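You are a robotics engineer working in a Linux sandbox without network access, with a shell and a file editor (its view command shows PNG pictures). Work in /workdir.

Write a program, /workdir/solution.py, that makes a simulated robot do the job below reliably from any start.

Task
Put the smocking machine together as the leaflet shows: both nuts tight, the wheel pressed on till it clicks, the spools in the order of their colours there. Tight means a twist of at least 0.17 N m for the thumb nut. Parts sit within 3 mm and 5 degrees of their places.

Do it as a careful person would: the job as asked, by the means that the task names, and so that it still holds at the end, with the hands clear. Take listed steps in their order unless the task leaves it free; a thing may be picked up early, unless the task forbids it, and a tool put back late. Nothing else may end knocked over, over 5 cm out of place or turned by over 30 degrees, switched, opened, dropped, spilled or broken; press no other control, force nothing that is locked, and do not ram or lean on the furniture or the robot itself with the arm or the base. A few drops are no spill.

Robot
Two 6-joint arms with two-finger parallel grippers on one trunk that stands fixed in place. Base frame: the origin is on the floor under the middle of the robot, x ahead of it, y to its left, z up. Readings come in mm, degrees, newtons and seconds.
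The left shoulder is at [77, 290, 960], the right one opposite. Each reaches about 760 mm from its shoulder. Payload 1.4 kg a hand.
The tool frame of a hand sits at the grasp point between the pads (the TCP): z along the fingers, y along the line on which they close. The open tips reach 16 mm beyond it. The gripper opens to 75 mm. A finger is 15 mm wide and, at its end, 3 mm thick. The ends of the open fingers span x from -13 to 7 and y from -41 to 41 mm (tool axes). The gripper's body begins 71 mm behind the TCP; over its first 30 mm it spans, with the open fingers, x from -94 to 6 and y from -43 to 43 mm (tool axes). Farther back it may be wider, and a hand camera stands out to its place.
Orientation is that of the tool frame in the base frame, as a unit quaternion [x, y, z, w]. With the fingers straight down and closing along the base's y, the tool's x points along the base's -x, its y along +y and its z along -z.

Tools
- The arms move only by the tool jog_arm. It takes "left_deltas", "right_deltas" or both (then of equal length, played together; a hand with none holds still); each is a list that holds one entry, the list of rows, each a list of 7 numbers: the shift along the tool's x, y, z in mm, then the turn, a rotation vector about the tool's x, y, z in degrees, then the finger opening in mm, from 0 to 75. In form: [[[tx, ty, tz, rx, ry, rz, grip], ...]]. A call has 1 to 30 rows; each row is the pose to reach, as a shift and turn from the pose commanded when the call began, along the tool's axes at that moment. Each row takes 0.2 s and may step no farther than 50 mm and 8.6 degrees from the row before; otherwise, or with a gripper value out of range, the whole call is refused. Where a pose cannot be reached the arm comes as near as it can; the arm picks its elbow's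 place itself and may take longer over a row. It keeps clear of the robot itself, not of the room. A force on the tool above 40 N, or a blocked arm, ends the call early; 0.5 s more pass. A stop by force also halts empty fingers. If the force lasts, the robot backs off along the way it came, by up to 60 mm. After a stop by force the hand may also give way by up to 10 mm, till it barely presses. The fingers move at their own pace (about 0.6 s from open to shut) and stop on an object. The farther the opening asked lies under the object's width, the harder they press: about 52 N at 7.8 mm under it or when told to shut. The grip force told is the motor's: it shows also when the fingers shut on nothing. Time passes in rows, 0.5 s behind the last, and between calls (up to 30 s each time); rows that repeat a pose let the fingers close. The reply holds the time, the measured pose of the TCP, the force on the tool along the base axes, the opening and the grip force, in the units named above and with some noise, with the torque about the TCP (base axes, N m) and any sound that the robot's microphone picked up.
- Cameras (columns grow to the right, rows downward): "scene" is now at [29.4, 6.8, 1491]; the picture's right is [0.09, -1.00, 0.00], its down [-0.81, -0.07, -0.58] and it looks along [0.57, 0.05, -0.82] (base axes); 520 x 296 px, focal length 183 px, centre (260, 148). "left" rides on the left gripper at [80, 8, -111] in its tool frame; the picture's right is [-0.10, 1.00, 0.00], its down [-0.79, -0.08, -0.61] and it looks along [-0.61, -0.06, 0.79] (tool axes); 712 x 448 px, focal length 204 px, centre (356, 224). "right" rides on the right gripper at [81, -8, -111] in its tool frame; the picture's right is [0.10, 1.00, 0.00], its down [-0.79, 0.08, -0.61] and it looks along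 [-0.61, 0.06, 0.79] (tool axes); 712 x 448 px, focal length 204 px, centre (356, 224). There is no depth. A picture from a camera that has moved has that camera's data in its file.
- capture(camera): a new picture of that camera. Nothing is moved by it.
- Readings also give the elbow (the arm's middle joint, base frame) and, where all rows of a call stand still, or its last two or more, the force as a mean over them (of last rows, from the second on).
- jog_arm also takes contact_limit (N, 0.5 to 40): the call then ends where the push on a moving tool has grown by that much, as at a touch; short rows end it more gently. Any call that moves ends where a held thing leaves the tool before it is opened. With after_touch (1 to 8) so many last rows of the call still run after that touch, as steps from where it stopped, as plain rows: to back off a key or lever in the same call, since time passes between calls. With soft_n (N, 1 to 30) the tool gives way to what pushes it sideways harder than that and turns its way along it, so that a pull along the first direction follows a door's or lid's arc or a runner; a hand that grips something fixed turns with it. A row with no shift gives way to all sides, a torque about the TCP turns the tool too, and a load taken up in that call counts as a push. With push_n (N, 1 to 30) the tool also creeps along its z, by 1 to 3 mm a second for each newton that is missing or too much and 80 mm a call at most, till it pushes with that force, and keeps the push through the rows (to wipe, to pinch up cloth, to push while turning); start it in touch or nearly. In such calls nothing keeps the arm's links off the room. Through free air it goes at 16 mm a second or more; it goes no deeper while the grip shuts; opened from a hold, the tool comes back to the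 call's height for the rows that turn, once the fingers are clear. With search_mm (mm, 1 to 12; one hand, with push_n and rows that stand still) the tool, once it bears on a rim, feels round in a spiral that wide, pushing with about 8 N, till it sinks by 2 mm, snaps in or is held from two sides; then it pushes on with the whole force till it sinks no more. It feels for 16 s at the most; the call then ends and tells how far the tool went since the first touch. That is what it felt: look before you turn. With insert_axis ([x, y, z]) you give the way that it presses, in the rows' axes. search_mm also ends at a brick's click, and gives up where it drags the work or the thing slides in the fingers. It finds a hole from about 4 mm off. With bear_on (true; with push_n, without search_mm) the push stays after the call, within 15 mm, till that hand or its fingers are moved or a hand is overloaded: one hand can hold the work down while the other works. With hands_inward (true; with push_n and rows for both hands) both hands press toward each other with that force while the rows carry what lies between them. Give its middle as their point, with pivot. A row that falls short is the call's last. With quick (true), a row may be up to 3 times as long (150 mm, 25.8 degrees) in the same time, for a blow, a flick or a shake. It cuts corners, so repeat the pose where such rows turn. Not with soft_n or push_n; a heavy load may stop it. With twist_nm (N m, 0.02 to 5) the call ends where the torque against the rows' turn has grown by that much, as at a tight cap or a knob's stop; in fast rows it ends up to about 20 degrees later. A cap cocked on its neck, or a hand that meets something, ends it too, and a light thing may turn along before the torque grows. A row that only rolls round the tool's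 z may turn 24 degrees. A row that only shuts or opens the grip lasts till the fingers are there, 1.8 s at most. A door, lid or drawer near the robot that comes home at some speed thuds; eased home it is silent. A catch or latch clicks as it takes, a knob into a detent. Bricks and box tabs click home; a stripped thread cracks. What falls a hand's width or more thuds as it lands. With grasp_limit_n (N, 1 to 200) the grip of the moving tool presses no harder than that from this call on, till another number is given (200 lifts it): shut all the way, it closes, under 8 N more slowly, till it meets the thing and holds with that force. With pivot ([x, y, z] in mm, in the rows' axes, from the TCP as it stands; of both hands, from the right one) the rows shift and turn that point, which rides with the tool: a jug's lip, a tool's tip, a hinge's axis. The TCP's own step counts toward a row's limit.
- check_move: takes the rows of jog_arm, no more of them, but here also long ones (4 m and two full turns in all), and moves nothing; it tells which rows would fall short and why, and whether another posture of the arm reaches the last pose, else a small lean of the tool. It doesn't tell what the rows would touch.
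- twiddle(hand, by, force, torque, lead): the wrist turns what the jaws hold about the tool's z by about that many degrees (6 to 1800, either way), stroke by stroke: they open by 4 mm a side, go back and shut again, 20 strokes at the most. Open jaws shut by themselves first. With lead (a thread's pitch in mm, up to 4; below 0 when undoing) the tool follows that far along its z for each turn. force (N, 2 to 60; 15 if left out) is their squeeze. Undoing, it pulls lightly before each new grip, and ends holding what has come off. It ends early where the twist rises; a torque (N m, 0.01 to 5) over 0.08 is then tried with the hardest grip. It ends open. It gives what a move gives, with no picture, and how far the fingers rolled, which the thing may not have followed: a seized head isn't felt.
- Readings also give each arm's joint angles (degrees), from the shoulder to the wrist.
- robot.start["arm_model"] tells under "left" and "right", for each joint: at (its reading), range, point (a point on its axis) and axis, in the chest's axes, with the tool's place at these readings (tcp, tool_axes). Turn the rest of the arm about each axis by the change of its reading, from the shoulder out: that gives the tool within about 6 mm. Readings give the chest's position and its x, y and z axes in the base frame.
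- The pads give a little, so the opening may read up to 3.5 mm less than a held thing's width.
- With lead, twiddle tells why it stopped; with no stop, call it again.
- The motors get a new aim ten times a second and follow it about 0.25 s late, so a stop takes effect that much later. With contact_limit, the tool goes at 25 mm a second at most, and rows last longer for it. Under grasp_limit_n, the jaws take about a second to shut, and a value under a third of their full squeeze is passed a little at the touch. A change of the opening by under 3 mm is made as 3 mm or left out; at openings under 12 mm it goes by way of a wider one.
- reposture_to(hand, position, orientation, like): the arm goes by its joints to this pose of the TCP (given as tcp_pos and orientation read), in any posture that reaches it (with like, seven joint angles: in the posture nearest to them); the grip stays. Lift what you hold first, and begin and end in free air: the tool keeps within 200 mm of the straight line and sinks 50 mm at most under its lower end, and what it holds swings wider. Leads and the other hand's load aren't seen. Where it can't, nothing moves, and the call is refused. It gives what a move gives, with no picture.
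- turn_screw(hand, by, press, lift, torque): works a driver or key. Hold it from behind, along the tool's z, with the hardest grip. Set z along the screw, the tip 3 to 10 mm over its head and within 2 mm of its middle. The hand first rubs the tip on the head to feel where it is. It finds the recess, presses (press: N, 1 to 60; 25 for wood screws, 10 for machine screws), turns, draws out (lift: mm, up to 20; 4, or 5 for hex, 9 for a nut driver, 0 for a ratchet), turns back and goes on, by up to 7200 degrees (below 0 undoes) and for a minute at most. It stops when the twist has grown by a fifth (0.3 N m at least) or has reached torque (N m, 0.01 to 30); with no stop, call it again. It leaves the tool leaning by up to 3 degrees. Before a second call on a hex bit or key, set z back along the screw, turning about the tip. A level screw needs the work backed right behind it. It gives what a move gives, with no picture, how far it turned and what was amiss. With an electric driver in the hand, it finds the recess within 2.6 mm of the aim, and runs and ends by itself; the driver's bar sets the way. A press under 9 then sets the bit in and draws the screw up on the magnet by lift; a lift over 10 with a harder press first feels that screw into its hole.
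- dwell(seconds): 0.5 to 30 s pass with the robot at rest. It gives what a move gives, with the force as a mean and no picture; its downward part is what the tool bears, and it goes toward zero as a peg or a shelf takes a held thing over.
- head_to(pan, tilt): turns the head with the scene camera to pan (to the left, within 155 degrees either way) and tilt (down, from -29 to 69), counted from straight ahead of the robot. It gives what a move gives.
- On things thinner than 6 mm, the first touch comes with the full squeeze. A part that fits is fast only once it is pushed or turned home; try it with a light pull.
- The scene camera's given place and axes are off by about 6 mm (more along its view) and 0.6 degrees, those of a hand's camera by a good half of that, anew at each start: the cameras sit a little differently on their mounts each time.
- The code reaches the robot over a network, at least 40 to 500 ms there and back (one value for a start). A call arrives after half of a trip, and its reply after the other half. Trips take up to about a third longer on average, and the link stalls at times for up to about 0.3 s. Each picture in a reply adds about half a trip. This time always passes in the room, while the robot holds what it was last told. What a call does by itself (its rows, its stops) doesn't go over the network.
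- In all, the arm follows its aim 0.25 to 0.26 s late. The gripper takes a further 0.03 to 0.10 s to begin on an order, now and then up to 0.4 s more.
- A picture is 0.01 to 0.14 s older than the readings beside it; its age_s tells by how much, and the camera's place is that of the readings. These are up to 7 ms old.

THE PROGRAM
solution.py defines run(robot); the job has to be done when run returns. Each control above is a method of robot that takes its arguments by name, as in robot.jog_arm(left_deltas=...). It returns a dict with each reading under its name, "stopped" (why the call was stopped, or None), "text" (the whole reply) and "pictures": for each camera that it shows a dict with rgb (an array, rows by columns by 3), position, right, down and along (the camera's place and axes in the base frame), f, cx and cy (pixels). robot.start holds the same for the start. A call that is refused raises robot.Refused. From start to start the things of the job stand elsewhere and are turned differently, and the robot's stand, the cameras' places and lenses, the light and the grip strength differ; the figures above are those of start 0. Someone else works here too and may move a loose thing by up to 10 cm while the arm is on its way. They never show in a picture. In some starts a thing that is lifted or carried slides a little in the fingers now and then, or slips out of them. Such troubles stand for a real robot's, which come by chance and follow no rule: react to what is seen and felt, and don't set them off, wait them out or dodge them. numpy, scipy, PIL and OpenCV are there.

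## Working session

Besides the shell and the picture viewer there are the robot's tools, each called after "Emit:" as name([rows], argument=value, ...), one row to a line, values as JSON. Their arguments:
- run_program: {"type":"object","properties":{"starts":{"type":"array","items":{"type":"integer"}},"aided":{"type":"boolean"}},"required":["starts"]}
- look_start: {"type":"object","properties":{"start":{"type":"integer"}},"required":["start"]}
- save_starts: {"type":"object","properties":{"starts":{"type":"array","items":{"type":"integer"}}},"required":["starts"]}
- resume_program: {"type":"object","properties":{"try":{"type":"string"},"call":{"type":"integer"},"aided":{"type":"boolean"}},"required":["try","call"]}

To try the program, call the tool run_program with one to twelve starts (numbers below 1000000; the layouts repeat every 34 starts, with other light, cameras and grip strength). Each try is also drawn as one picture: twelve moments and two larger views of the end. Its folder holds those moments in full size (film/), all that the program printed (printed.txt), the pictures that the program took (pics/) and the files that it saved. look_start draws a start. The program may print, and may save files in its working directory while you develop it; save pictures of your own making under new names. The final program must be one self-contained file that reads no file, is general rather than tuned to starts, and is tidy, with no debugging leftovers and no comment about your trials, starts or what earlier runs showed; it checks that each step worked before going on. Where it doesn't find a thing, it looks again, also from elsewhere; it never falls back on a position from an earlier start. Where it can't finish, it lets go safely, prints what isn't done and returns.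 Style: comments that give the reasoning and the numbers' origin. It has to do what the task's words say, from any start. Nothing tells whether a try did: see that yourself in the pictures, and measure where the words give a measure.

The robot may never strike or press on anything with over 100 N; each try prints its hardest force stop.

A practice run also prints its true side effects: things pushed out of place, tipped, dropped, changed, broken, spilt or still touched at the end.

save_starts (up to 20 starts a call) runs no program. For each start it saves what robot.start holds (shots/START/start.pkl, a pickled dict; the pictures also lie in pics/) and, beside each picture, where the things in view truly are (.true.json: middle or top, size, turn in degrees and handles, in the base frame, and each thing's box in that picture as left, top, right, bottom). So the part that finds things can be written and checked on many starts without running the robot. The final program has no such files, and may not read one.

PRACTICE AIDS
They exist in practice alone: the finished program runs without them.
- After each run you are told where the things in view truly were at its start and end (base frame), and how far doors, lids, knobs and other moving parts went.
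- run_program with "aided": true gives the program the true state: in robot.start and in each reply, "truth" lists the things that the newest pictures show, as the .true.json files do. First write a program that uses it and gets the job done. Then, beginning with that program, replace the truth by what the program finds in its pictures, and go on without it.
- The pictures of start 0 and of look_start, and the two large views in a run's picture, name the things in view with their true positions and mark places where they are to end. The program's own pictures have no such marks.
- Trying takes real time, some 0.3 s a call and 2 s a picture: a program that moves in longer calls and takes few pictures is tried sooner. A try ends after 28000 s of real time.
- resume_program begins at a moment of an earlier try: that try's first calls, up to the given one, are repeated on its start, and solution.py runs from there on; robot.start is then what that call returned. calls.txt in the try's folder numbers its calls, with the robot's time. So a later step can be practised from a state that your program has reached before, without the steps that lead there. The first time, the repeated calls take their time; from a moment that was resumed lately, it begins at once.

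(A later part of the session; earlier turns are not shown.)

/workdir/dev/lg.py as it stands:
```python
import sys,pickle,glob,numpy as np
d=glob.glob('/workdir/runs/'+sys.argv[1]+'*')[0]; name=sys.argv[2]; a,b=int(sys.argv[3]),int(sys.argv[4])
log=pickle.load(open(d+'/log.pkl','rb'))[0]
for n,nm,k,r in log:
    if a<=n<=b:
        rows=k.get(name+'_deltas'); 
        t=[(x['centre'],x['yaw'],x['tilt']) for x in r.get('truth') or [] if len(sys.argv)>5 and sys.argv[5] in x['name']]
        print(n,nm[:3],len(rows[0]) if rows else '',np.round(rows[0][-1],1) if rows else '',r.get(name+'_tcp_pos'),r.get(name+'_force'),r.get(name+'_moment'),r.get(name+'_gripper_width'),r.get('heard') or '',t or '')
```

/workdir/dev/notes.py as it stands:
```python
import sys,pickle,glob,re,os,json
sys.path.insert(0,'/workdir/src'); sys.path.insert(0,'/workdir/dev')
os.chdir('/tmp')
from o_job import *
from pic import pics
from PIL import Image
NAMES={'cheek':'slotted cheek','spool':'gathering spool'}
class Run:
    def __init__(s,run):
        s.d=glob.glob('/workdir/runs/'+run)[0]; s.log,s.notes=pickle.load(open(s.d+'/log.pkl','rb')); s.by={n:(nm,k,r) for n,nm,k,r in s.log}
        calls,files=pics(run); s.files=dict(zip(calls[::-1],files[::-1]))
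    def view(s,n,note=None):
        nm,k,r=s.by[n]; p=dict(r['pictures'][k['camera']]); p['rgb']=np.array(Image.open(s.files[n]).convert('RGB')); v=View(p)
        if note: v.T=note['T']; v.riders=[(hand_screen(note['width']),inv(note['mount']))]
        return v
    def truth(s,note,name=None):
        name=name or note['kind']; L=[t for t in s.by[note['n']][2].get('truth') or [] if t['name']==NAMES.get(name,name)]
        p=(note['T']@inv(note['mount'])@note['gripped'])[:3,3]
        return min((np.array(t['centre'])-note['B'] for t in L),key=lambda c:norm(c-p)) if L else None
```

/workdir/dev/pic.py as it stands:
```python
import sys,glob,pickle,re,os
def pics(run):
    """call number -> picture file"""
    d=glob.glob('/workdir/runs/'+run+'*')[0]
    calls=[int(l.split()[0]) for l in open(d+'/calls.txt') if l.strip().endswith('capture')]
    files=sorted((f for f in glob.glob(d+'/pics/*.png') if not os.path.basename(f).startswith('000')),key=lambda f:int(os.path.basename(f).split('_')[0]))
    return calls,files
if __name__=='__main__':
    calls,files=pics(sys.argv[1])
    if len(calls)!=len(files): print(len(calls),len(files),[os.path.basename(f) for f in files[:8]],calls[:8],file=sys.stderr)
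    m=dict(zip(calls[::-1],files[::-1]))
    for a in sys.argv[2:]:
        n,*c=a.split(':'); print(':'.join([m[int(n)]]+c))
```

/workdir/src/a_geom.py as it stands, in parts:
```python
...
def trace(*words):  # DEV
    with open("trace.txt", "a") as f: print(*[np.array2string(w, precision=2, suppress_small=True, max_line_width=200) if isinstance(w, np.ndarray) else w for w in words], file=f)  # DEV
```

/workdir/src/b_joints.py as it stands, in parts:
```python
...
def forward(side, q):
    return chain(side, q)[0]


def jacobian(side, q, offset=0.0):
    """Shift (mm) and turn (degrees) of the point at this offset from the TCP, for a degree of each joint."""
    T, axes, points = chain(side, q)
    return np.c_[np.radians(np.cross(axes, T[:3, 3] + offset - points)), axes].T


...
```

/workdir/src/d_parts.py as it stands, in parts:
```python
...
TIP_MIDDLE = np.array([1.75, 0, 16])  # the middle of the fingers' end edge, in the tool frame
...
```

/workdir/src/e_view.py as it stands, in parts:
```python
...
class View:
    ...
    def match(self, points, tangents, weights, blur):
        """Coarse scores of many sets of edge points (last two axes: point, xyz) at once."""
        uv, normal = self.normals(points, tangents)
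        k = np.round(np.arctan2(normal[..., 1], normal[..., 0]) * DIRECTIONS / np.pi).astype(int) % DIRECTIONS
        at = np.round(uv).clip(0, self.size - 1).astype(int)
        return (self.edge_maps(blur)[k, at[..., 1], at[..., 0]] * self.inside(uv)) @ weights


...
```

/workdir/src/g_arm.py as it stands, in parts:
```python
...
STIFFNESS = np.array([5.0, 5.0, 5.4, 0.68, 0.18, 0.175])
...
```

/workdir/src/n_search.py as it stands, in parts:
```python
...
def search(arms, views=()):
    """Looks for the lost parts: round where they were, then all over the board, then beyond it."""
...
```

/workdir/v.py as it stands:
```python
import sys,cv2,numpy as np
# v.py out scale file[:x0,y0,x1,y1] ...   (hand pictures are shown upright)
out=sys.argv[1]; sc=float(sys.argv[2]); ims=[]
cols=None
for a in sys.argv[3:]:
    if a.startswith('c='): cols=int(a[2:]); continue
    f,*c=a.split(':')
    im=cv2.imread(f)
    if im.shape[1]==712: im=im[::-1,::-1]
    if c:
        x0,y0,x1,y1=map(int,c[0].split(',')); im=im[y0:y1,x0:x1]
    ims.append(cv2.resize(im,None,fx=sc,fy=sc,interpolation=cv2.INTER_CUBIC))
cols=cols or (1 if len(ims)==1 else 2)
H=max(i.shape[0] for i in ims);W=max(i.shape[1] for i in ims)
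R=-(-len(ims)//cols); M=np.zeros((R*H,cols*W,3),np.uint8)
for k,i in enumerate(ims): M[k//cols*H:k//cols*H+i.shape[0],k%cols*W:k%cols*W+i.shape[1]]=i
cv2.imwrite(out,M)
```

View /tmp/a.png

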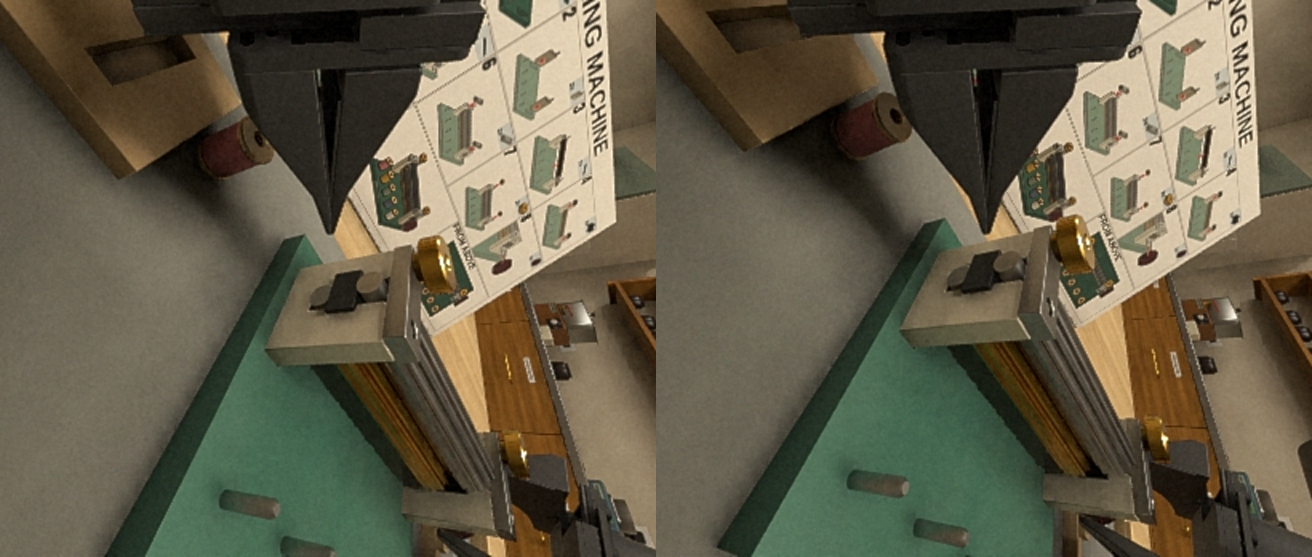

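```bash
cd /workdir; echo 141; awk '/===== top roller/{f=1} f' runs/031_start141/trace.txt | grep -vE "miss" | cut -c1-170 | head -40; echo 161;  awk '/===== drive roller/{f=1} f' runs/031_start161/trace.txt | grep -vE "miss" | cut -c1-170 | tail -32 | head -22; echo 136; grep -B7 "base is not to be seen" runs/031_start136/trace.txt | cut -c1-170
```

```text
141
===== top roller [  70.43 -250.04  766.55] right 0.1 to [ 25.   0. 813.] call 164
look right 0.83 1096 0.83 1096 [-0.04 -0.34 -0.72  0.09 -0.03 -0.07]
sight top roller 0.56 329 [-0.05  0.11 -0.2   0.63 -0.    0.07] #167 T(-0.4 -0.1 0.6)
look right 0.84 1065 0.84 1065 [-0.17  1.05 -0.62  0.03  0.    0.06]
sight top roller 0.59 357 [ 0.03  0.01 -0.2   0.02 -0.    0.02] #169 T(-0.4 -0.1 0.8)
look right 0.83 927 0.83 927 [ 0.11  0.51 -0.21 -0.02 -0.04  0.01]
sight top roller 0.58 369 [ 0.22  0.11 -0.1  -0.01  0.   -0.14] #174 T(-0.6 -0.2 0.9)
  width 25.0 25.3 [ 4.18  0.15 -1.04]
look right 0.82 990 0.82 990 [ 0.12  0.08  0.24 -0.   -0.05  0.  ]
  hold 0.59 372 alt 0.59 373 [ 0.2  0.  -0.2 -0.2  0.   0.2] [ 0.2  0.   0.  -0.2  0.   0.2] 25.0 [ 2.   0.9 -7.3] #177 T(0.1 0.1 0.7)
  base 0.62 977 [ 0.1  -0.32 -0.03] [ 0.1  -0.32 -0.03]
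look right 0.86 580 0.70 1527 [-0.74  0.81 -0.37 -0.08  0.14  0.2 ]
  hold 0.66 424 alt 0.67 426 [ 0.1 -0.3  0.7 -0.7  0.   0.2] [ 0.1 -0.2  0.6 -0.6  0.   0.2] 25.0 [-1.8  0.5 -0.6] #179 T(-0.9 0.5 -0.1)
  base 0.65 1102 [-0.06  0.39  0.  ] [-0.06  0.39  0.  ]
look right 0.87 561 0.71 1673 [-0.15 -0.9  -0.05 -0.09  0.16 -0.09]
  hold 0.67 431 alt 0.68 431 [ 0.1 -0.3  0.8 -0.7  0.   0.2] [ 0.1 -0.3  0.6 -0.7  0.   0.2] 25.0 [-1.2 -1.1 -0.5] #181 T(-0.5 0.8 -0.2)
  base 0.65 1200 [-0.12 -0.21 -0.07] [-0.12 -0.21 -0.07]
look right 0.86 550 0.71 1805 [ 0.11  0.21 -0.46 -0.05  0.12  0.08]
  hold 0.62 391 [ 0.1  0.1  0.1 -1.3  0.   0.2] 25.0 [ 4.9  4.3 -0.8] #183 T(-0.8 -0.0 0.6)
  rim 9 [0. 0. 0.] 3.4 [ 4.9  4.3 -0.8] [-0.28 -2.05  0.11]
  base 0.64 1200 [-0.08  0.04 -0.03] [-0.08  0.04 -0.03]
look right 0.86 540 0.70 1814 [ 0.07 -0.22  0.03 -0.05  0.09  0.  ]
  hold 0.56 350 [ 0.   0.2  0.1 -1.   0.   0.1] 25.0 [5.8 4.5 4.3] #185 T(-0.9 -0.3 0.5)
  seat 2.5 [5.8 4.5 4.3]
  base 0.62 1160 [ 0.01  0.01 -0.01] [ 0.01  0.01 -0.01]
look right 0.85 537 0.68 1707 [-0.53 -0.05 -0.09 -0.    0.18  0.05]
  hold 0.54 340 [ 0.1  0.2  0.3 -1.1  0.   0.1] 25.0 [-3.9 -3.4  2.9] #187 T(-0.1 0.1 0.3)
  seat 2.7 [-3.9 -3.4  2.9]
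  base 0.64 1236 [-0.02  0.21 -0.04] [-0.02  0.21 -0.04]
look right 0.86 537 0.70 1811 [ 0.   -0.3  -0.19 -0.02  0.07 -0.  ]
  hold 0.52 332 [ 0.1  0.2  0.  -1.2  0.   0.1] 25.0 [3.8 2.  4.3] #189 T(-0.0 0.0 0.5)
  seat 2.5 [3.8 2.  4.3]
TROUBLE top roller the top roller jams 190 477.7
TROUBLE top roller there is no way to put the top roller aside 192 481.2
TROUBLE top roller there is no way to put the top roller aside 194 507.6
TROUBLE top roller there is no way to put the top roller aside 196 533.2
TROUBLE top roller there is no way to put the top roller aside 198 558.3
END clock 644 calls 204 real 1220 cpu 213
161
look right 0.84 489 0.68 1470 [-0.34 -0.62 -0.74 -0.25  0.26 -0.12]
  hold 0.61 400 alt 0.62 405 [-0.1  0.5  0.1 -0.2 -0.  -0. ] [-0.1  0.3  0.1 -0.2 -0.  -0. ] 25.0 [ 1.3  0.  -1.6] #105 T(-0.4 0.4 -0.7)
  base 0.62 1066 [-0.07  0.85 -0.06] [-0.31  0.86 -0.08]
look right 0.82 465 0.68 1554 [-0.14 -0.21  0.1  -0.11  0.16 -0.1 ]
  hold 0.63 405 alt 0.63 376 [-0.1 -2.5  0.2  0.1 -0.   0. ] [-0.1  0.2  0.1 -0.2 -0.  -0. ] 25.0 [-6.8 -3.1 -6. ] #108 T(0.2 -0.3 0.0)
  base 0.56 477 [  0.29 -40.57   0.21] [ -0.02 -39.71   0.13]
look right 0.81 423 0.65 918 [-0.08 -0.02 -0.9  -0.1   0.    0.05]
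  hold 0.51 321 [-0.   0.1  0.1 -0.1 -0.  -0. ] 25.0 [-1.3 -1.2 -2.6] #110 T(-0.3 0.4 -0.8)
  rim 35 [0. 0. 0.] 26.7 [-1.3 -1.2 -2.6] [-2.69 37.45  0.16]
  base 0.41 874 [-0.07 39.41 -0.24] [-0.09 -0.3  -0.11]
look right 0.73 404 0.73 404 [-1.07  1.85 -0.96  0.23  0.3   0.32]
  hold 0.39 223 [ 0.  -0.5 -0.2 -0.4  0.  -0.4] 25.0 [-9.6  5.1 -1.1] #112 T(-0.6 1.0 -0.1)
TROUBLE drive roller the machine's base is not to be seen 113 316.9
TROUBLE drive roller there is no way to put the drive roller aside 115 320.9
TROUBLE drive roller there is no way to put the drive roller aside 117 350.4
TROUBLE drive roller there is no way to put the drive roller aside 119 379.0
TROUBLE drive roller there is no way to put the drive roller aside 121 406.3
JUDGE right cheek [ 0.   0.  -0.2] yaw -90.0 tilt 0
JUDGE left cheek [ 0.   0.  -0.2] yaw -90.0 tilt 0
JUDGE drive roller [-30.  -24.8  65. ] yaw 43.0 tilt 93
JUDGE top roller [  45. -249.  -46.] yaw 180.0 tilt 90
JUDGE right top strap [  1.  247.  -71.3] yaw 58.0 tilt 0
136
  miss [1.01 0.46 0.78]
  base 0.54 903 [0.21 0.06 0.02] [1.38 0.26 0.02]
look right 0.87 1186 0.70 2105 [-0.03 -0.92 -0.21  0.05  0.09 -0.08]
  hold 0.74 101 alt 0.76 107 [-0.7 -0.4  1.5 -0.8  1.4 -0. ] [ 0.2  0.1  1.  -0.2  0.3 -0. ] 23.4 [-2.3 -1.7 -2.6] #437 T(0.4 0.2 -0.1)
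  base 0.49 798 [-0.5  0.3 -0.2] [ 0.67  0.5  -0.2 ]
look right 0.87 1172 0.87 1172 [ 0.17 -0.81  0.38  0.02  0.06 -0.1 ]
  hold 0.70 97 [ 0.2  0.1  0.9 -0.2  0.4  0. ] 23.4 [-10.2  -6.6   0.5] #439 T(0.3 0.3 0.1)
TROUBLE left thumb nut the machine's base is not to be seen 440 1088.7
--
  miss [-2.68  0.47  0.01]
  base 0.50 877 [-0.21 -0.01  0.08] [0.77 0.17 0.1 ]
look right 0.87 1181 0.67 2079 [ 0.32 -0.6   0.12  0.07  0.02  0.14]
  hold 0.71 97 alt 0.74 101 [-0.6 -0.4  0.5 -0.3  0.6  0. ] [-0.1 -0.   0.2 -0.1  0.1 -0. ] 22.8 [-9.2 -5.8  0. ] #473 T(0.1 0.5 0.1)
  base 0.47 786 [-0.72  0.64 -0.46] [ 0.26  0.82 -0.44]
look right 0.87 1185 0.87 1185 [ 0.32 -0.98 -0.23 -0.06  0.08 -0.23]
  hold 0.70 97 [-0.1 -0.   0.1 -0.1  0.1  0. ] 22.8 [2.8 2.  6.4] #475 T(0.0 0.5 -0.5)
TROUBLE left thumb nut the machine's base is not to be seen 476 1186.4
```

```bash
cd /workdir; python dev/lg.py 031_start141 right 181 189 "top roller" | cut -c1-220; python dev/lg.py 031_start141 right 189 189 "block" | cut -c1-250;  python v.py /tmp/a.png 1.0 $(python dev/pic.py 031_start141 189) $(python dev/pic.py 031_start161 108 110) $(python dev/pic.py 031_start136 439) c=2
```

```text
181 cap   None None None None  [([436.0, -1.0, 826.0], -87.0, 90)]
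182 jog 7 [ 3.   1.7  7.3  0.1  0.9 -0.2  0. ] [433.3, -3.9, 825.8] [4.9, 4.3, -0.8] [-0.23, 0.09, 0.02] 25.0  [([434.0, -2.0, 817.0], -103.0, 88)]
183 cap   None None None None  [([434.0, -2.0, 817.0], -103.0, 88)]
184 jog 6 [ 2.   0.1  4.  -0.3 -0.8  0.3  0. ] [433.7, -4.7, 824.1] [5.8, 4.5, 4.3] [-0.19, 0.02, 0.07] 25.0  [([434.0, -2.0, 816.0], -103.0, 88)]
185 cap   None None None None  [([434.0, -2.0, 816.0], -103.0, 88)]
186 jog 18 [-0.2  0.1  0.1  0.   0.6 -0.1  0. ] [433.8, -3.7, 824.1] [-3.9, -3.4, 2.9] [0.08, -0.04, 0.07] 25.0  [([435.0, -1.0, 816.0], -110.0, 88)]
187 cap   None None None None  [([435.0, -1.0, 816.0], -110.0, 88)]
188 jog 18 [ 0.2 -0.5  0.3  0.2 -0.2 -0.   0. ] [433.5, -3.5, 824.0] [3.8, 2.0, 4.3] [-0.12, 0.1, 0.04] 25.0  [([435.0, -1.0, 816.0], -107.0, 88)]
189 cap   None None None None  [([435.0, -1.0, 816.0], -107.0, 88)]
189 cap   None None None None  [([435.0, 86.0, 800.0], 90.0, 1), ([435.0, -85.0, 800.0], -90.0, 6)]
```

View /tmp/a.png

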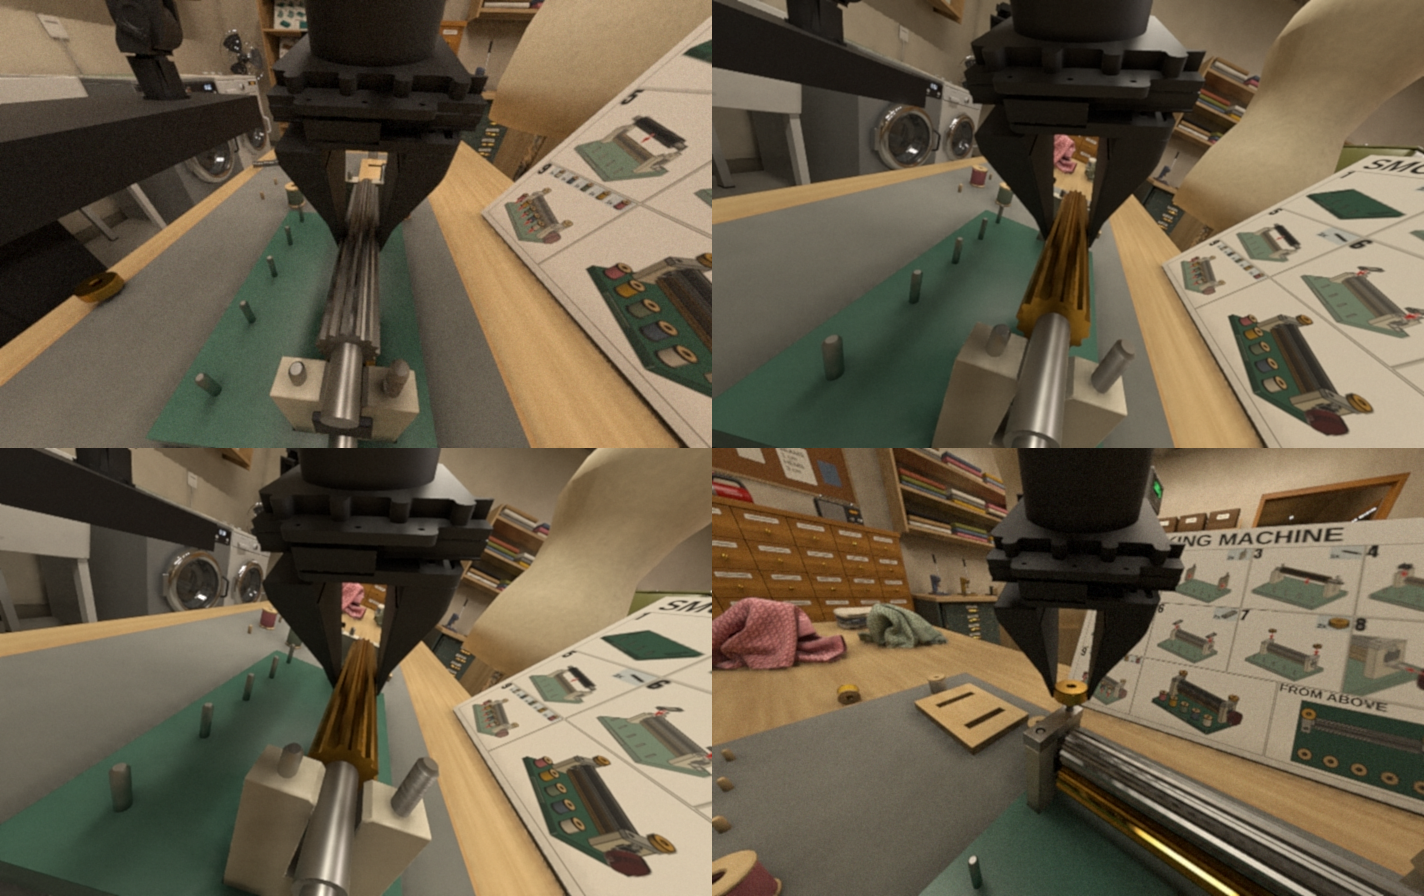

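```bash
cd /workdir; f(){ grep -B$3 -m${4:-1} "$2" runs/031_start$1/trace.txt | grep -E "=====|  rim|  seat|TROUBLE|  hold" | sed -E 's/ alt [0-9. ]+\[[^]]*\]//' | cut -c1-150; }; echo 139; f 139 "cheek jams" 42; f 139 "block jams" 40; echo 157; f 157 "block does not go" 75 2 | grep -v hold; echo 166; f 166 "block jams" 36; echo 144; f 144 "strap does not" 70 | grep -v hold;  echo 138; f 138 "spool does not" 70 | grep -v hold
```

```text
139
===== cheek [ 49.7  215.21 751.34] left 8.1 to [ 24.42 -85.52 753.  ] call 52
  hold 0.78 266 [ 0.3  0.1  0.2  0.2 -0.2  0.5] 11.5 [ 2.1 -0.3 -5.1] #64 T(0.8 -0.3 -0.5)
  hold 0.69 238 [-0.3 -0.2  0.1 -0.2  0.1  0.2] 11.5 [ 2.9 -3.7 -0.6] #66 T(-0.8 0.5 -2.4)
  hold 0.69 232 [-0.2 -0.2  0.1 -0.1 -0.   0.2] 11.5 [-6.6 11.2  1. ] #68 T(-1.1 0.1 -2.9)
  hold 0.72 195 [-0.3 -0.2 -0.3 -0.1  0.3  0.2] 11.5 [ 7.4 -8.2 -1.6] #70 T(-0.5 0.8 -2.1)
  rim 12 [0. 0. 0.] 3.8 [ 7.4 -8.2 -1.6] [ 1.97 -0.46  0.1 ]
  hold 0.72 185 [-0.1 -0.1 -0.4 -0.1  0.   0.3] 11.5 [-2.5  3.2  3.3] #72 T(-1.0 0.8 -2.6)
  seat 3.4 [-2.5  3.2  3.3]
  hold 0.71 189 [-0.2 -0.1 -0.3 -0.1  0.1  0.2] 11.5 [-6.   7.2  2. ] #74 T(-0.9 0.7 -2.7)
  seat 3.5 [-6.   7.2  2. ]
  hold 0.69 173 [-0.1 -0.1  0.1 -0.1  0.   0.2] 11.5 [-3.8  6.3  1.9] #76 T(-1.0 0.1 -3.0)
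  seat 3.8 [-3.8  6.3  1.9]
TROUBLE right cheek the cheek jams 77 201.0
  hold 0.70 113 [ 0.   0.7  1.5  0.2  0.  -0. ] 18.1 [ 5.9  0.7 -3.4] #183 T(0.4 2.3 -1.9)
  hold 0.67 107 [ 0.2  0.   1.4  0.  -0.3 -0. ] 18.1 [ 1.  -0.8  2.5] #186 T(3.0 0.6 -0.4)
  hold 0.56 86 [0.1 0.  0.8 0.  0.2 0. ] 18.1 [-2.3  3.9  2.7] #188 T(2.8 0.1 0.6)
  hold 0.55 77 [ 0.1  0.   0.7 -0.   0.2 -0. ] 18.1 [-7.6 11.1  1.6] #190 T(3.4 0.8 1.0)
  rim 27 [0. 0. 0.] 26.0 [-7.6 11.1  1.6] [ 1.72 -3.18 -0.02]
  hold 0.57 89 [ 0.1  0.1  0.7  0.   0.2 -0. ] 18.1 [ 4.  -5.8 -2.2] #192 T(3.3 0.6 0.7)
  hold 0.60 81 [ 0.1  0.   0.7  0.   0.2 -0. ] 18.1 [ 4.1 -8.4  5. ] #194 T(3.1 -0.4 0.6)
  rim 27 [0. 0. 0.] 24.4 [ 4.1 -8.4  5. ] [-1.46 -1.8  -0.15]
  hold 0.64 88 [ 0.  -0.   0.6 -0.   0.2 -0. ] 18.1 [-7.7  6.5  8. ] #196 T(2.8 -0.1 0.8)
  seat 25.2 [-7.7  6.5  8. ]
  hold 0.61 82 [ 0.  -0.   0.8 -0.   0.1 -0. ] 18.1 [-6.7  5.8  6.2] #198 T(3.2 0.1 1.2)
  seat 22.8 [-6.7  5.8  6.2]
  hold 0.60 78 [-0.  -0.1  0.7 -0.   0.2 -0. ] 18.1 [-9.9  9.6  7.6] #200 T(3.7 -0.5 0.7)
  seat 21.3 [-9.9  9.6  7.6]
TROUBLE right bearing block the bearing block jams 201 503.3
157
  rim 27 [0. 0. 0.] 27.0 [-9.4 -0.7  4.2] [ 2.17  0.72 -0.01]
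  rim 27 [0. 0. 0.] 27.0 [-9.9 -2.3  4.1] [2.33 1.18 0.02]
  rim 27 [-1.2  0.   0. ] 27.0 [-9.9 -1.3  3.2] [0.81 1.23 0.04]
  rim 27 [1.2 0.  0. ] 26.9 [-10.2  -1.4   4.4] [2.69 1.52 0.04]
  rim 27 [-0.   1.2  0. ] 26.9 [-9.6 -1.1  3.7] [ 2.32  1.19 -0.02]
  rim 27 [ 0.  -1.2  0. ] 26.9 [6. 0. 9.] [ 1.43  0.44 -0.01]
TROUBLE right bearing block the bearing block does not go in 201 474.4
===== bearing block [-149.97  -19.6   756.12] right 2.4 to [ 25.16 -85.31 799.97] call 215
  rim 27 [0. 0. 0.] 27.3 [-9.9 -1.   4.6] [ 1.1   0.96 -0.06]
  rim 27 [0. 0. 0.] 27.3 [-10.3  -1.1   4.5] [1.38 1.03 0.05]
  rim 27 [-1.2  0.   0. ] 27.4 [-5.7 -1.   7.3] [ 0.65  1.73 -0.05]
  rim 27 [1.2 0.  0. ] 27.2 [-10.7  -1.5   3.1] [ 3.14  1.15 -0.03]
  rim 27 [-0.   1.2  0. ] 27.3 [-9.8 -1.7  4.9] [ 1.83  2.08 -0.04]
  rim 27 [ 0.  -1.2  0. ] 27.3 [-10.7  -1.4   5.4] [ 0.95  0.17 -0.01]
TROUBLE right bearing block the bearing block does not go in 256 601.9
166
  hold 0.59 124 [-0.2 -0.1 -1.3 -0.   0.1 -0. ] 17.9 [-6.6  7.3  4.4] #143 T(-1.3 0.1 0.6)
  rim 27 [0. 0. 0.] 26.4 [-6.6  7.3  4.4] [ 0.34 -4.06  0.  ]
  hold 0.62 140 [-0.2 -0.  -1.3  0.   0.1 -0. ] 17.9 [ 5.4 -5.9 -0.5] #145 T(-1.0 -0.4 -0.1)
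  hold 0.58 127 [-0.2  0.1 -1.2  0.   0.1  0. ] 17.9 [-1.7  1.8  4.3] #147 T(-1.6 0.1 0.0)
  rim 27 [0. 0. 0.] 27.0 [-1.7  1.8  4.3] [ 3.59 -2.23 -0.06]
  hold 0.69 150 [-0.2  0.  -1.2  0.   0.1 -0. ] 17.9 [ 7.1 -8.8 -0.8] #149 T(-1.5 0.2 -0.1)
  hold 0.65 124 [-0.2 -0.1 -1.2 -0.   0.1 -0. ] 17.9 [ 3.4 -1.7 -1. ] #151 T(-1.1 0.3 0.3)
  rim 27 [-1.2  0.   0. ] 17.7 [ 3.4 -1.7 -1. ] [-0.01  0.8   0.04]
  hold 0.47 55 [-0.2 -0.1 -0.8 -0.   0.1  0. ] 17.9 [-5.6  6.6  2.1] #153 T(-1.1 -0.4 0.2)
  seat 6.8 [-5.6  6.6  2.1]
  hold 0.57 69 [-0.2 -0.1 -0.9 -0.   0.1 -0. ] 17.9 [-1.5 -1.1  8.4] #155 T(-1.3 -0.1 -0.6)
  seat 6.6 [-1.5 -1.1  8.4]
  hold 0.56 76 [-0.2 -0.3 -0.8 -0.   0.1 -0. ] 17.9 [-2.1  1.4  6.9] #157 T(-0.9 0.3 -0.6)
  seat 6.7 [-2.1  1.4  6.9]
  hold 0.75 129 [-0.2 -0.5 -0.9 -0.   0.1 -0.1] 17.9 [ 1.2 -5.4  9.3] #159 T(-0.9 0.8 -0.5)
  seat 6.5 [ 1.2 -5.4  9.3]
TROUBLE right bearing block the bearing block jams 160 329.8
144
===== top strap [-161.1    54.98  753.08] left 1.1 to [ 24.96  85.45 824.28] call 256
  rim 17.5 [0. 0. 0.] 15.4 [-5.7  3.1  2.5] [ 0.54 -0.12 -0.01]
  rim 7.7 [0. 0. 0.] 10.5 [-7.4  2.8  7.9] [ 0.78 -0.58 -0.14]
  rim 7.7 [0. 0. 0.] 7.5 [ 3.1 -2.   6.6] [-1.56  0.62  0.01]
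  rim 7.7 [-1.2  0.   0. ] 6.1 [-8.1  2.2  3.4] [-3.25  0.7  -0.07]
  rim 7.7 [1.2 0.  0. ] 9.6 [-5.4  1.8  6.7] [ 0.2  -0.25 -0.08]
  rim 7.7 [-0.   1.2  0. ] 9.0 [-3.6  1.6  8. ] [-1.47  0.5  -0.03]
  rim 7.7 [ 0.  -1.2  0. ] 9.0 [-6.6  3.2  6.7] [-1.64 -0.51 -0.1 ]
TROUBLE left top strap the top strap does not go in 298 646.2
138
===== spool [-88.35 247.18 764.16] left 0.4 to [-46.75  40.93 780.  ] call 1186
  rim 22.0 [0. 0. 0.] 21.7 [-8.6  5.7  5.9] [-0.88  0.83  0.08]
  rim 22.0 [0. 0. 0.] 21.8 [-3.9  3.6  7. ] [-1.79  1.18 -0.01]
  rim 22.0 [-1.2  0.   0. ] 21.6 [-5.7  4.   7.7] [-3.87  1.09  0.06]
  rim 22.0 [1.2 0.  0. ] 21.7 [ 3.6 -2.   8.4] [-1.91  0.29  0.09]
  rim 22.0 [-0.   1.2  0. ] 21.7 [-9.2  5.4  6.9] [-1.78  1.89 -0.1 ]
  rim 22.0 [ 0.  -1.2  0. ] 21.6 [-2.8  2.   8. ] [-1.78  1.04  0.11]
TROUBLE spool 2 from the left the spool does not go in 1230 3135.8
```

```bash
cd /workdir; grep -B44 -m1 "cheek jams" runs/031_start139/trace.txt | grep -E "look|base|hold|sight|width" | sed -E 's/ alt [0-9. ]+\[[^]]*\]//' | cut -c1-130 | head -22;  grep -B38 -m1 "block jams" runs/031_start139/trace.txt | grep -E "look|base|hold|sight|width" | cut -c1-150 | head -14; grep -E "^mount" runs/031_start139/trace.txt; python v.py /tmp/a.png 1 runs/031_start139/dbg_0064.jpg runs/031_start139/dbg_0066.jpg runs/031_start139/dbg_0076.jpg runs/031_start139/dbg_0183.jpg runs/031_start139/dbg_0186.jpg runs/031_start139/dbg_0190.jpg runs/031_start166/dbg_0151.jpg runs/031_start166/dbg_0159.jpg c=4
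```

```text
look left 0.83 1228 0.86 2266 [-1.27  0.58 -0.15  0.08  0.3   0.09]
  base 0.95 661 [0.26 0.04 0.08] [-0.28 -0.47  0.05]
look left 0.90 1193 0.91 1853 [-2.13  1.68  1.94 -0.02  0.27 -0.01]
sight cheek 0.79 416 [-0.46 -1.13 -0.06 -0.2   0.17 -1.8 ] #54 T(0.7 0.8 -0.5)
  base 0.95 744 [ 0.37 -0.02  0.17] [-0.16 -0.53  0.13]
look left 0.89 1207 0.91 1939 [-0.32 -0.66  0.24 -0.03  0.2  -0.26]
sight cheek 0.79 397 [ 0.21 -0.39  0.02  0.11  0.28 -1.13] #56 T(0.3 1.3 -0.6)
  base 0.92 735 [ 0.86 -0.47  0.17] [ 0.33 -0.98  0.14]
look left 0.86 808 0.89 1542 [-0.    0.22  0.04 -0.05  0.17  0.07]
sight cheek 0.89 367 [-0.11 -0.76 -0.04 -0.13 -0.03 -1.54] #61 T(0.4 1.9 -0.5)
  width 11.5 12.0 [ 2.3  -0.66 -0.57]
  base 0.92 735 [ 1.03 -0.07 -0.04] [ 1.36 -1.05  0.1 ]
look left 0.87 1043 0.89 1780 [-0.56  0.1   0.04 -0.03  0.11  0.04]
  hold 0.78 266 [ 0.3  0.1  0.2  0.2 -0.2  0.5] 11.5 [ 2.1 -0.3 -5.1] #64 T(0.8 -0.3 -0.5)
  base 0.84 1128 [-1.17  0.7  -0.02] [ 0.19 -0.35  0.08]
look left 0.85 740 0.85 1877 [-0.15  1.41 -2.42  0.38 -0.13 -0.18]
  hold 0.69 238 [-0.3 -0.2  0.1 -0.2  0.1  0.2] 11.5 [ 2.9 -3.7 -0.6] #66 T(-0.8 0.5 -2.4)
  base 0.86 1175 [0.04 0.07 0.03] [ 0.22 -0.28  0.11]
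look left 0.84 539 0.85 1715 [-0.09  0.39 -0.02  0.11 -0.06 -0.11]
  hold 0.69 232 [-0.2 -0.2  0.1 -0.1 -0.   0.2] 11.5 [-6.6 11.2  1. ] #68 T(-1.1 0.1 -2.9)
  base 0.85 1240 [-0.03  0.01 -0.01] [ 0.16 -0.34  0.07]
look left 0.84 465 0.85 1708 [ 0.24  0.91 -0.71  0.13  0.12 -0.05]
look left 0.89 918 0.89 918 [-0.3  -0.29 -0.24  0.06 -0.08 -0.09]
sight bearing block 0.71 144 [-0.11 -0.46  0.81 -1.89  0.53 -0.27] #180 T(0.2 1.9 -2.1)
  width 18.1 19.0 [ 0.24 -0.71  0.36]
look left 0.90 936 0.90 936 [ 0.49 -0.37  0.01  0.03 -0.19 -0.07]
  hold 0.70 113 alt 0.72 110 [-0.  -0.   2.4 -0.6  0.  -0. ] [ 0.   0.7  1.5  0.2  0.  -0. ] 18.1 [ 5.9  0.7 -3.4] #183 T(0.4 2.3 -1.9)
  base 0.76 1891 [-0.15  0.42  0.05] [-0.3  -0.23  0.15]
look left 0.81 901 0.77 2748 [-0.07  0.73 -0.03  0.13  0.17 -0.02]
  hold 0.67 107 alt 0.68 108 [ 0.6  0.   1.5 -0.  -1.3 -0. ] [ 0.2  0.   1.4  0.  -0.3 -0. ] 18.1 [ 1.  -0.8  2.5] #186 T(3.0 0.6 -0.4)
  base 0.76 1896 [ 0.3   0.41 -0.03] [ 0.15 -0.25  0.06]
look left 0.77 750 0.77 2667 [-0.2   0.97 -0.5   0.21  0.28  0.04]
  hold 0.56 86 alt 0.60 92 [ 0.2  0.   0.6 -0.   3.4  0. ] [0.1 0.  0.8 0.  0.2 0. ] 18.1 [-2.3  3.9  2.7] #188 T(2.8 0.1 0.6)
  base 0.77 1924 [ 0.17  0.47 -0.03] [ 0.02 -0.18  0.07]
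look left 0.80 718 0.77 2610 [-1.49  0.3  -0.31  0.39  0.15 -0.17]
  hold 0.55 77 [ 0.1  0.   0.7 -0.   0.2 -0. ] 18.1 [-7.6 11.1  1.6] #190 T(3.4 0.8 1.0)
mount left 0.91 [ 6.21  2.93 -8.02 -0.25 -0.02 -0.21]
mount right 0.88 [ 2.94 -0.94 -0.82  0.18 -0.    0.36]
```

View /tmp/a.png

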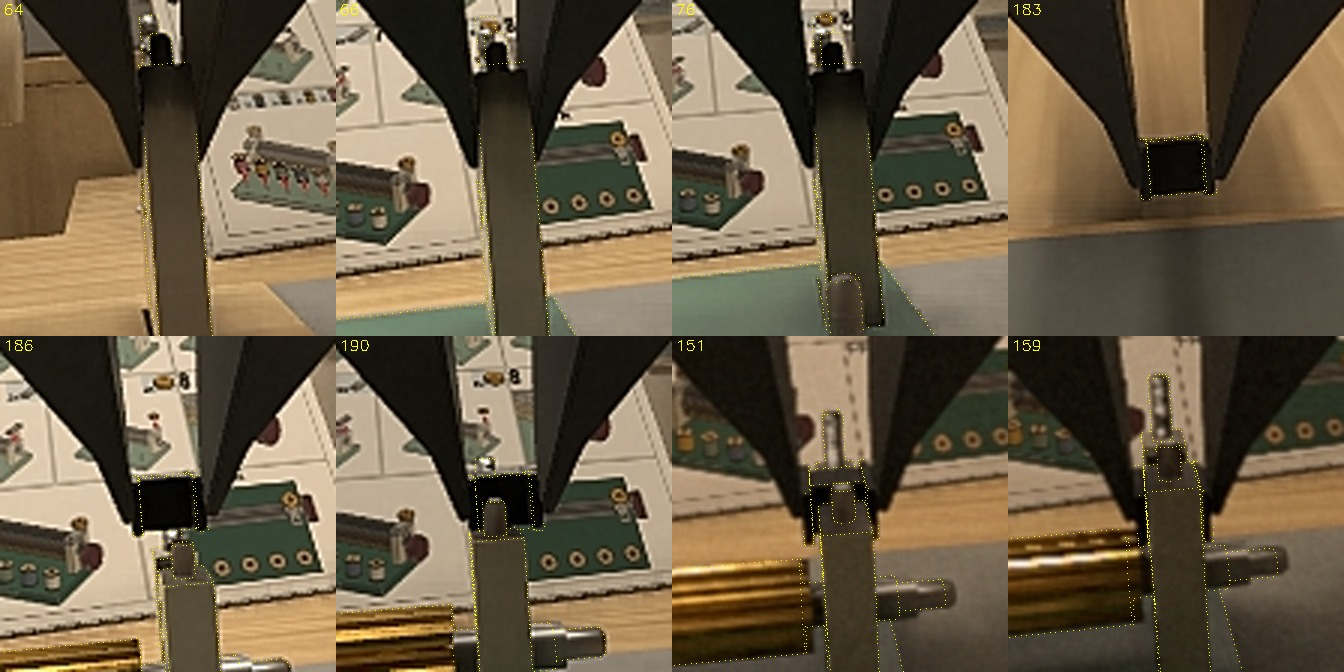

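```bash
cd /workdir; export OMP_NUM_THREADS=1; cat > /tmp/c1.py <<'E'
import sys; sys.path.insert(0,'/workdir/dev')
from notes import *
rows=[]
for d in sorted(glob.glob('/workdir/runs/031_*')):
    try: R=Run(os.path.basename(d))
    except Exception as e: continue
    N={n['n']:n for n in R.notes}; last=None
    for l in open(d+'/trace.txt'):
        m=re.search(r'hold.*#(\d+)',l)
        if m: last=int(m.group(1))
        m=re.match(r'  rim (\S+) \[(.*?)\] (\S+) \[.*?\] \[(.*?)\]',l)
        if m:
            rim,off,left,miss=float(m[1]),np.array(m[2].split(),float),float(m[3]),np.array(m[4].split(),float); n=N[last]
            k=n['kind']; depth={'top strap':3,'thumb nut':2,'hand wheel':4.5}.get(k,4); way=Y if 'wheel' in k else -Z
            pen=left-(rim-depth)
            r=R.by[last-1][2]; q=np.delete(np.array(r[n['arm']+'_joint angles']),2); side=1 if n['arm']=='left' else -1
            J=jacobian(side,q,forward(side,q)[:3,:3]@TIP_MIDDLE)[:3]; C=J@np.diag(1/STIFFNESS)@J.T*np.degrees(1)/1000
            c=way@C@way; pred=-(C@way/c-way)*pen
            rows.append((d[-3:],k,pen,c,pred,miss-off))
P=np.array([r[4] for r in rows if r[2]>2]); M=np.array([r[5] for r in rows if r[2]>2])
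print(len(rows),len(P),'rms miss',np.sqrt((M**2).mean(0)).round(2),'after',np.sqrt(((M-P)**2).mean(0)).round(2),'slope',(P*M).sum()/(P*P).sum())
for r in rows:
    if r[2]>2: print(r[0],r[1],'%.1f %.1f'%r[2:4],r[4].round(1),r[5].round(1))
import collections
for k in set(r[1] for r in rows): print(k,sum(r[1]==k for r in rows),sum(r[1]==k and r[2]>1.7 for r in rows))
E
python /tmp/c1.py | cut -c1-100 | awk 'NR<2 || NR%2==0' | head -60; grep "roller off" runs/031_start166/trace.txt; grep "sits drive" runs/031_start166/trace.txt
```

```text
212 63 rms miss [2.8  1.81 0.2 ] after [2.6  1.97 0.38] slope 0.5270043118953048
136 thumb nut 2.9 1.2 [ 1.8  0.4 -0. ] [1.6 0.9 0.1]
136 thumb nut 2.5 1.8 [ 1.4  0.8 -0. ] [ 4.2 -0.3  0.1]
136 thumb nut 2.9 1.8 [ 1.7  0.9 -0. ] [ 3.   0.8 -0.1]
136 spool 5.4 2.3 [ 3.  -1.3 -0. ] [ 6.2 -2.4  0.1]
136 spool 5.5 1.5 [ 2.7 -2.2 -0. ] [1.7 0.6 0.1]
138 cheek 4.8 2.6 [ 2.5 -0.1 -0. ] [ 6.2 -6.3 -0.2]
138 bearing block 3.9 1.7 [ 2.6  0.7 -0. ] [ 4.8  2.5 -0. ]
138 bearing block 4.0 1.6 [ 2.8 -0.4 -0. ] [ 2.9 -1.2  0.1]
138 spool 3.7 1.2 [ 2.3 -1.5 -0. ] [-0.9  0.8  0.1]
138 spool 3.6 1.2 [ 2.2 -1.4 -0. ] [-2.7  1.1  0.1]
138 spool 3.7 1.2 [ 2.3 -1.5 -0. ] [-1.8  0.7 -0.1]
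138 spool 3.5 1.6 [ 1.8 -1.9 -0. ] [1.5 0.6 0.1]
139 bearing block 4.3 1.5 [ 2.9 -1.  -0. ] [ 1.5 -1.1 -0. ]
139 bearing block 4.3 1.5 [ 2.9 -1.  -0. ] [ 1.5 -1.4 -0.1]
139 thumb nut 2.7 1.7 [ 1.6 -1.  -0. ] [-1.2  1.9  0.2]
144 bearing block 4.1 0.9 [ 2.1 -1.5 -0. ] [ 0.2  0.  -0.1]
144 top strap 2.8 0.9 [ 2. -1. -0.] [-1.6  0.6  0. ]
144 top strap 4.3 0.9 [ 3.  -1.5 -0. ] [-1.5 -0.7 -0. ]
144 spool 3.8 0.7 [ 2.2 -2.9 -0. ] [-0.7 -1.4 -0.3]
149 thumb nut 2.9 1.2 [ 1.6 -1.2 -0. ] [-0.7 -1.  -0. ]
149 thumb nut 2.9 1.2 [ 1.6 -1.1 -0. ] [-0.5 -0.3  0.2]
149 spool 3.7 0.8 [ 2.3 -0.9 -0. ] [ 1.1 -2.   0. ]
155 bearing block 4.3 1.0 [ 4.3  0.6 -0. ] [ 1.7  0.6 -0.1]
155 bearing block 4.3 1.5 [ 2.8 -0.9 -0. ] [ 3.7 -1.8 -0.1]
157 bearing block 4.0 1.2 [ 2.6  0.3 -0. ] [ 2.2  0.7 -0. ]
157 bearing block 4.0 1.2 [ 2.6  0.3 -0. ] [2.  1.2 0. ]
157 bearing block 3.9 1.2 [ 2.6  0.3 -0. ] [ 2.3 -0.  -0. ]
157 bearing block 4.3 1.2 [ 2.8  0.3 -0. ] [ 1.1  1.  -0.1]
157 bearing block 4.4 1.2 [ 2.9  0.4 -0. ] [ 1.8  1.7 -0. ]
157 bearing block 4.3 1.2 [ 2.8  0.4 -0. ] [ 1.8  0.9 -0. ]
157 bearing block 4.1 1.2 [ 2.7  0.4 -0. ] [ 3.2 -0.1  0. ]
166 bearing block 4.0 1.9 [ 2.7 -0.5 -0. ] [ 3.6 -2.2 -0.1]
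top roller 8 0
hand wheel 11 1
top strap 38 7
cheek 26 3
  roller off -0.7295470065946201
sits drive roller 0.77 483 [-0.29 -0.72  0.77 -1.07 -0.   -0.2 ] [0.77] [ 25.   0. 787.]
```

```bash
cd /workdir; awk '/===== bearing block/{f=1} f' runs/031_start151/trace.txt | grep -E "=====|sight|width|TROUBLE|placed|found" | cut -c1-140 | head -16; python dev/lg.py 031_start151 right 144 149 block | cut -c1-260; ls runs/031_start151/dbg_01[345]*; python v.py /tmp/a.png 1 $(ls runs/031_start151/dbg_01[3456]* | head -8) c=4
```

```text
===== bearing block [-136.98  336.16  756.07] left 11.1 to [-160.    60.   756.1] call 138
sight bearing block 0.78 256 [-0.03  0.18 -0.01 -0.1  -0.13  0.24] #141 T(0.0 -0.3 -0.1)
sight bearing block 0.71 240 [-0.06  0.13 -0.01 -0.16 -0.13  0.33] #143 T(0.1 -0.5 -0.1)
sight bearing block 0.64 200 [-0.14  0.22 -0.03 -0.15 -0.1  -0.07] #146 T(0.2 -0.7 -0.0)
  width 23.4 19.0 [-0.29  1.33 -5.59]
TROUBLE right bearing block the fingers did not get hold of the bearing block 148 341.2
found bearing block [-135.    338.96  756.19] [ 0. -0.  1.] False 95 0.69 0.64
===== bearing block [-135.    338.96  756.19] left 10.8 to [-160.    60.   756.1] call 160
sight bearing block 0.78 230 [-0.25  0.35 -0.03 -0.13 -0.09 -0.13] #162 T(0.2 -0.3 -0.2)
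sight bearing block 0.72 234 [ 0.13 -0.08 -0.02 -0.08 -0.07  0.63] #164 T(0.1 -0.2 -0.1)
sight bearing block 0.66 228 [-0.05  0.22 -0.03 -0.17 -0.13  0.57] #167 T(0.2 -0.5 -0.1)
  width 23.4 19.0 [ 2.25  1.5  -3.68]
TROUBLE right bearing block the fingers did not get hold of the bearing block 169 399.0
found bearing block [-135.05  338.96  756.2 ] [ 0.01 -0.    1.  ] False 93 0.68 0.65
===== bearing block [-135.05  338.96  756.2 ] left 10.8 to [-160.    60.   756.1] call 181
sight bearing block 0.72 206 [-0.1   0.3  -0.02 -0.15 -0.08  0.49] #183 T(0.2 -0.3 -0.2)
144 jog   [328.6, -400.1, 950.2] [3.4, -1.0, 0.1] [0.01, -0.06, 0.04] 40.8  [([540.0, 345.0, 756.0], 33.0, 0), ([373.0, 286.0, 756.0], -125.0, 0)]
145 jog   [328.6, -400.1, 950.2] [2.8, -0.8, 0.1] [0.02, -0.03, 0.02] 40.8  [([540.0, 345.0, 756.0], 33.0, 0), ([373.0, 286.0, 756.0], -125.0, 0)]
146 cap   None None None None  [([540.0, 345.0, 756.0], 33.0, 0), ([373.0, 286.0, 756.0], -125.0, 0)]
147 jog   [328.5, -399.9, 950.1] [2.3, -0.8, -0.4] [0.04, 0.01, 0.05] 40.8  [([540.0, 345.0, 756.0], 33.0, 0), ([375.0, 289.0, 756.0], -123.0, 0)]
148 jog   [328.5, -399.9, 950.2] [2.5, -0.5, -0.3] [0.02, -0.07, 0.07] 40.8  [([540.0, 345.0, 756.0], 33.0, 0), ([375.0, 289.0, 756.0], -123.0, 0)]
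149 jog   [328.4, -400.0, 950.2] [1.2, -0.2, 0.8] [0.03, -0.05, 0.03] 40.8  [([540.0, 345.0, 756.0], 33.0, 0), ([375.0, 289.0, 756.0], -123.0, 0)]
runs/031_start151/dbg_0130.jpg
runs/031_start151/dbg_0132.jpg
runs/031_start151/dbg_0134.jpg
runs/031_start151/dbg_0135.jpg
runs/031_start151/dbg_0141.jpg
runs/031_start151/dbg_0143.jpg
runs/031_start151/dbg_0146.jpg
```

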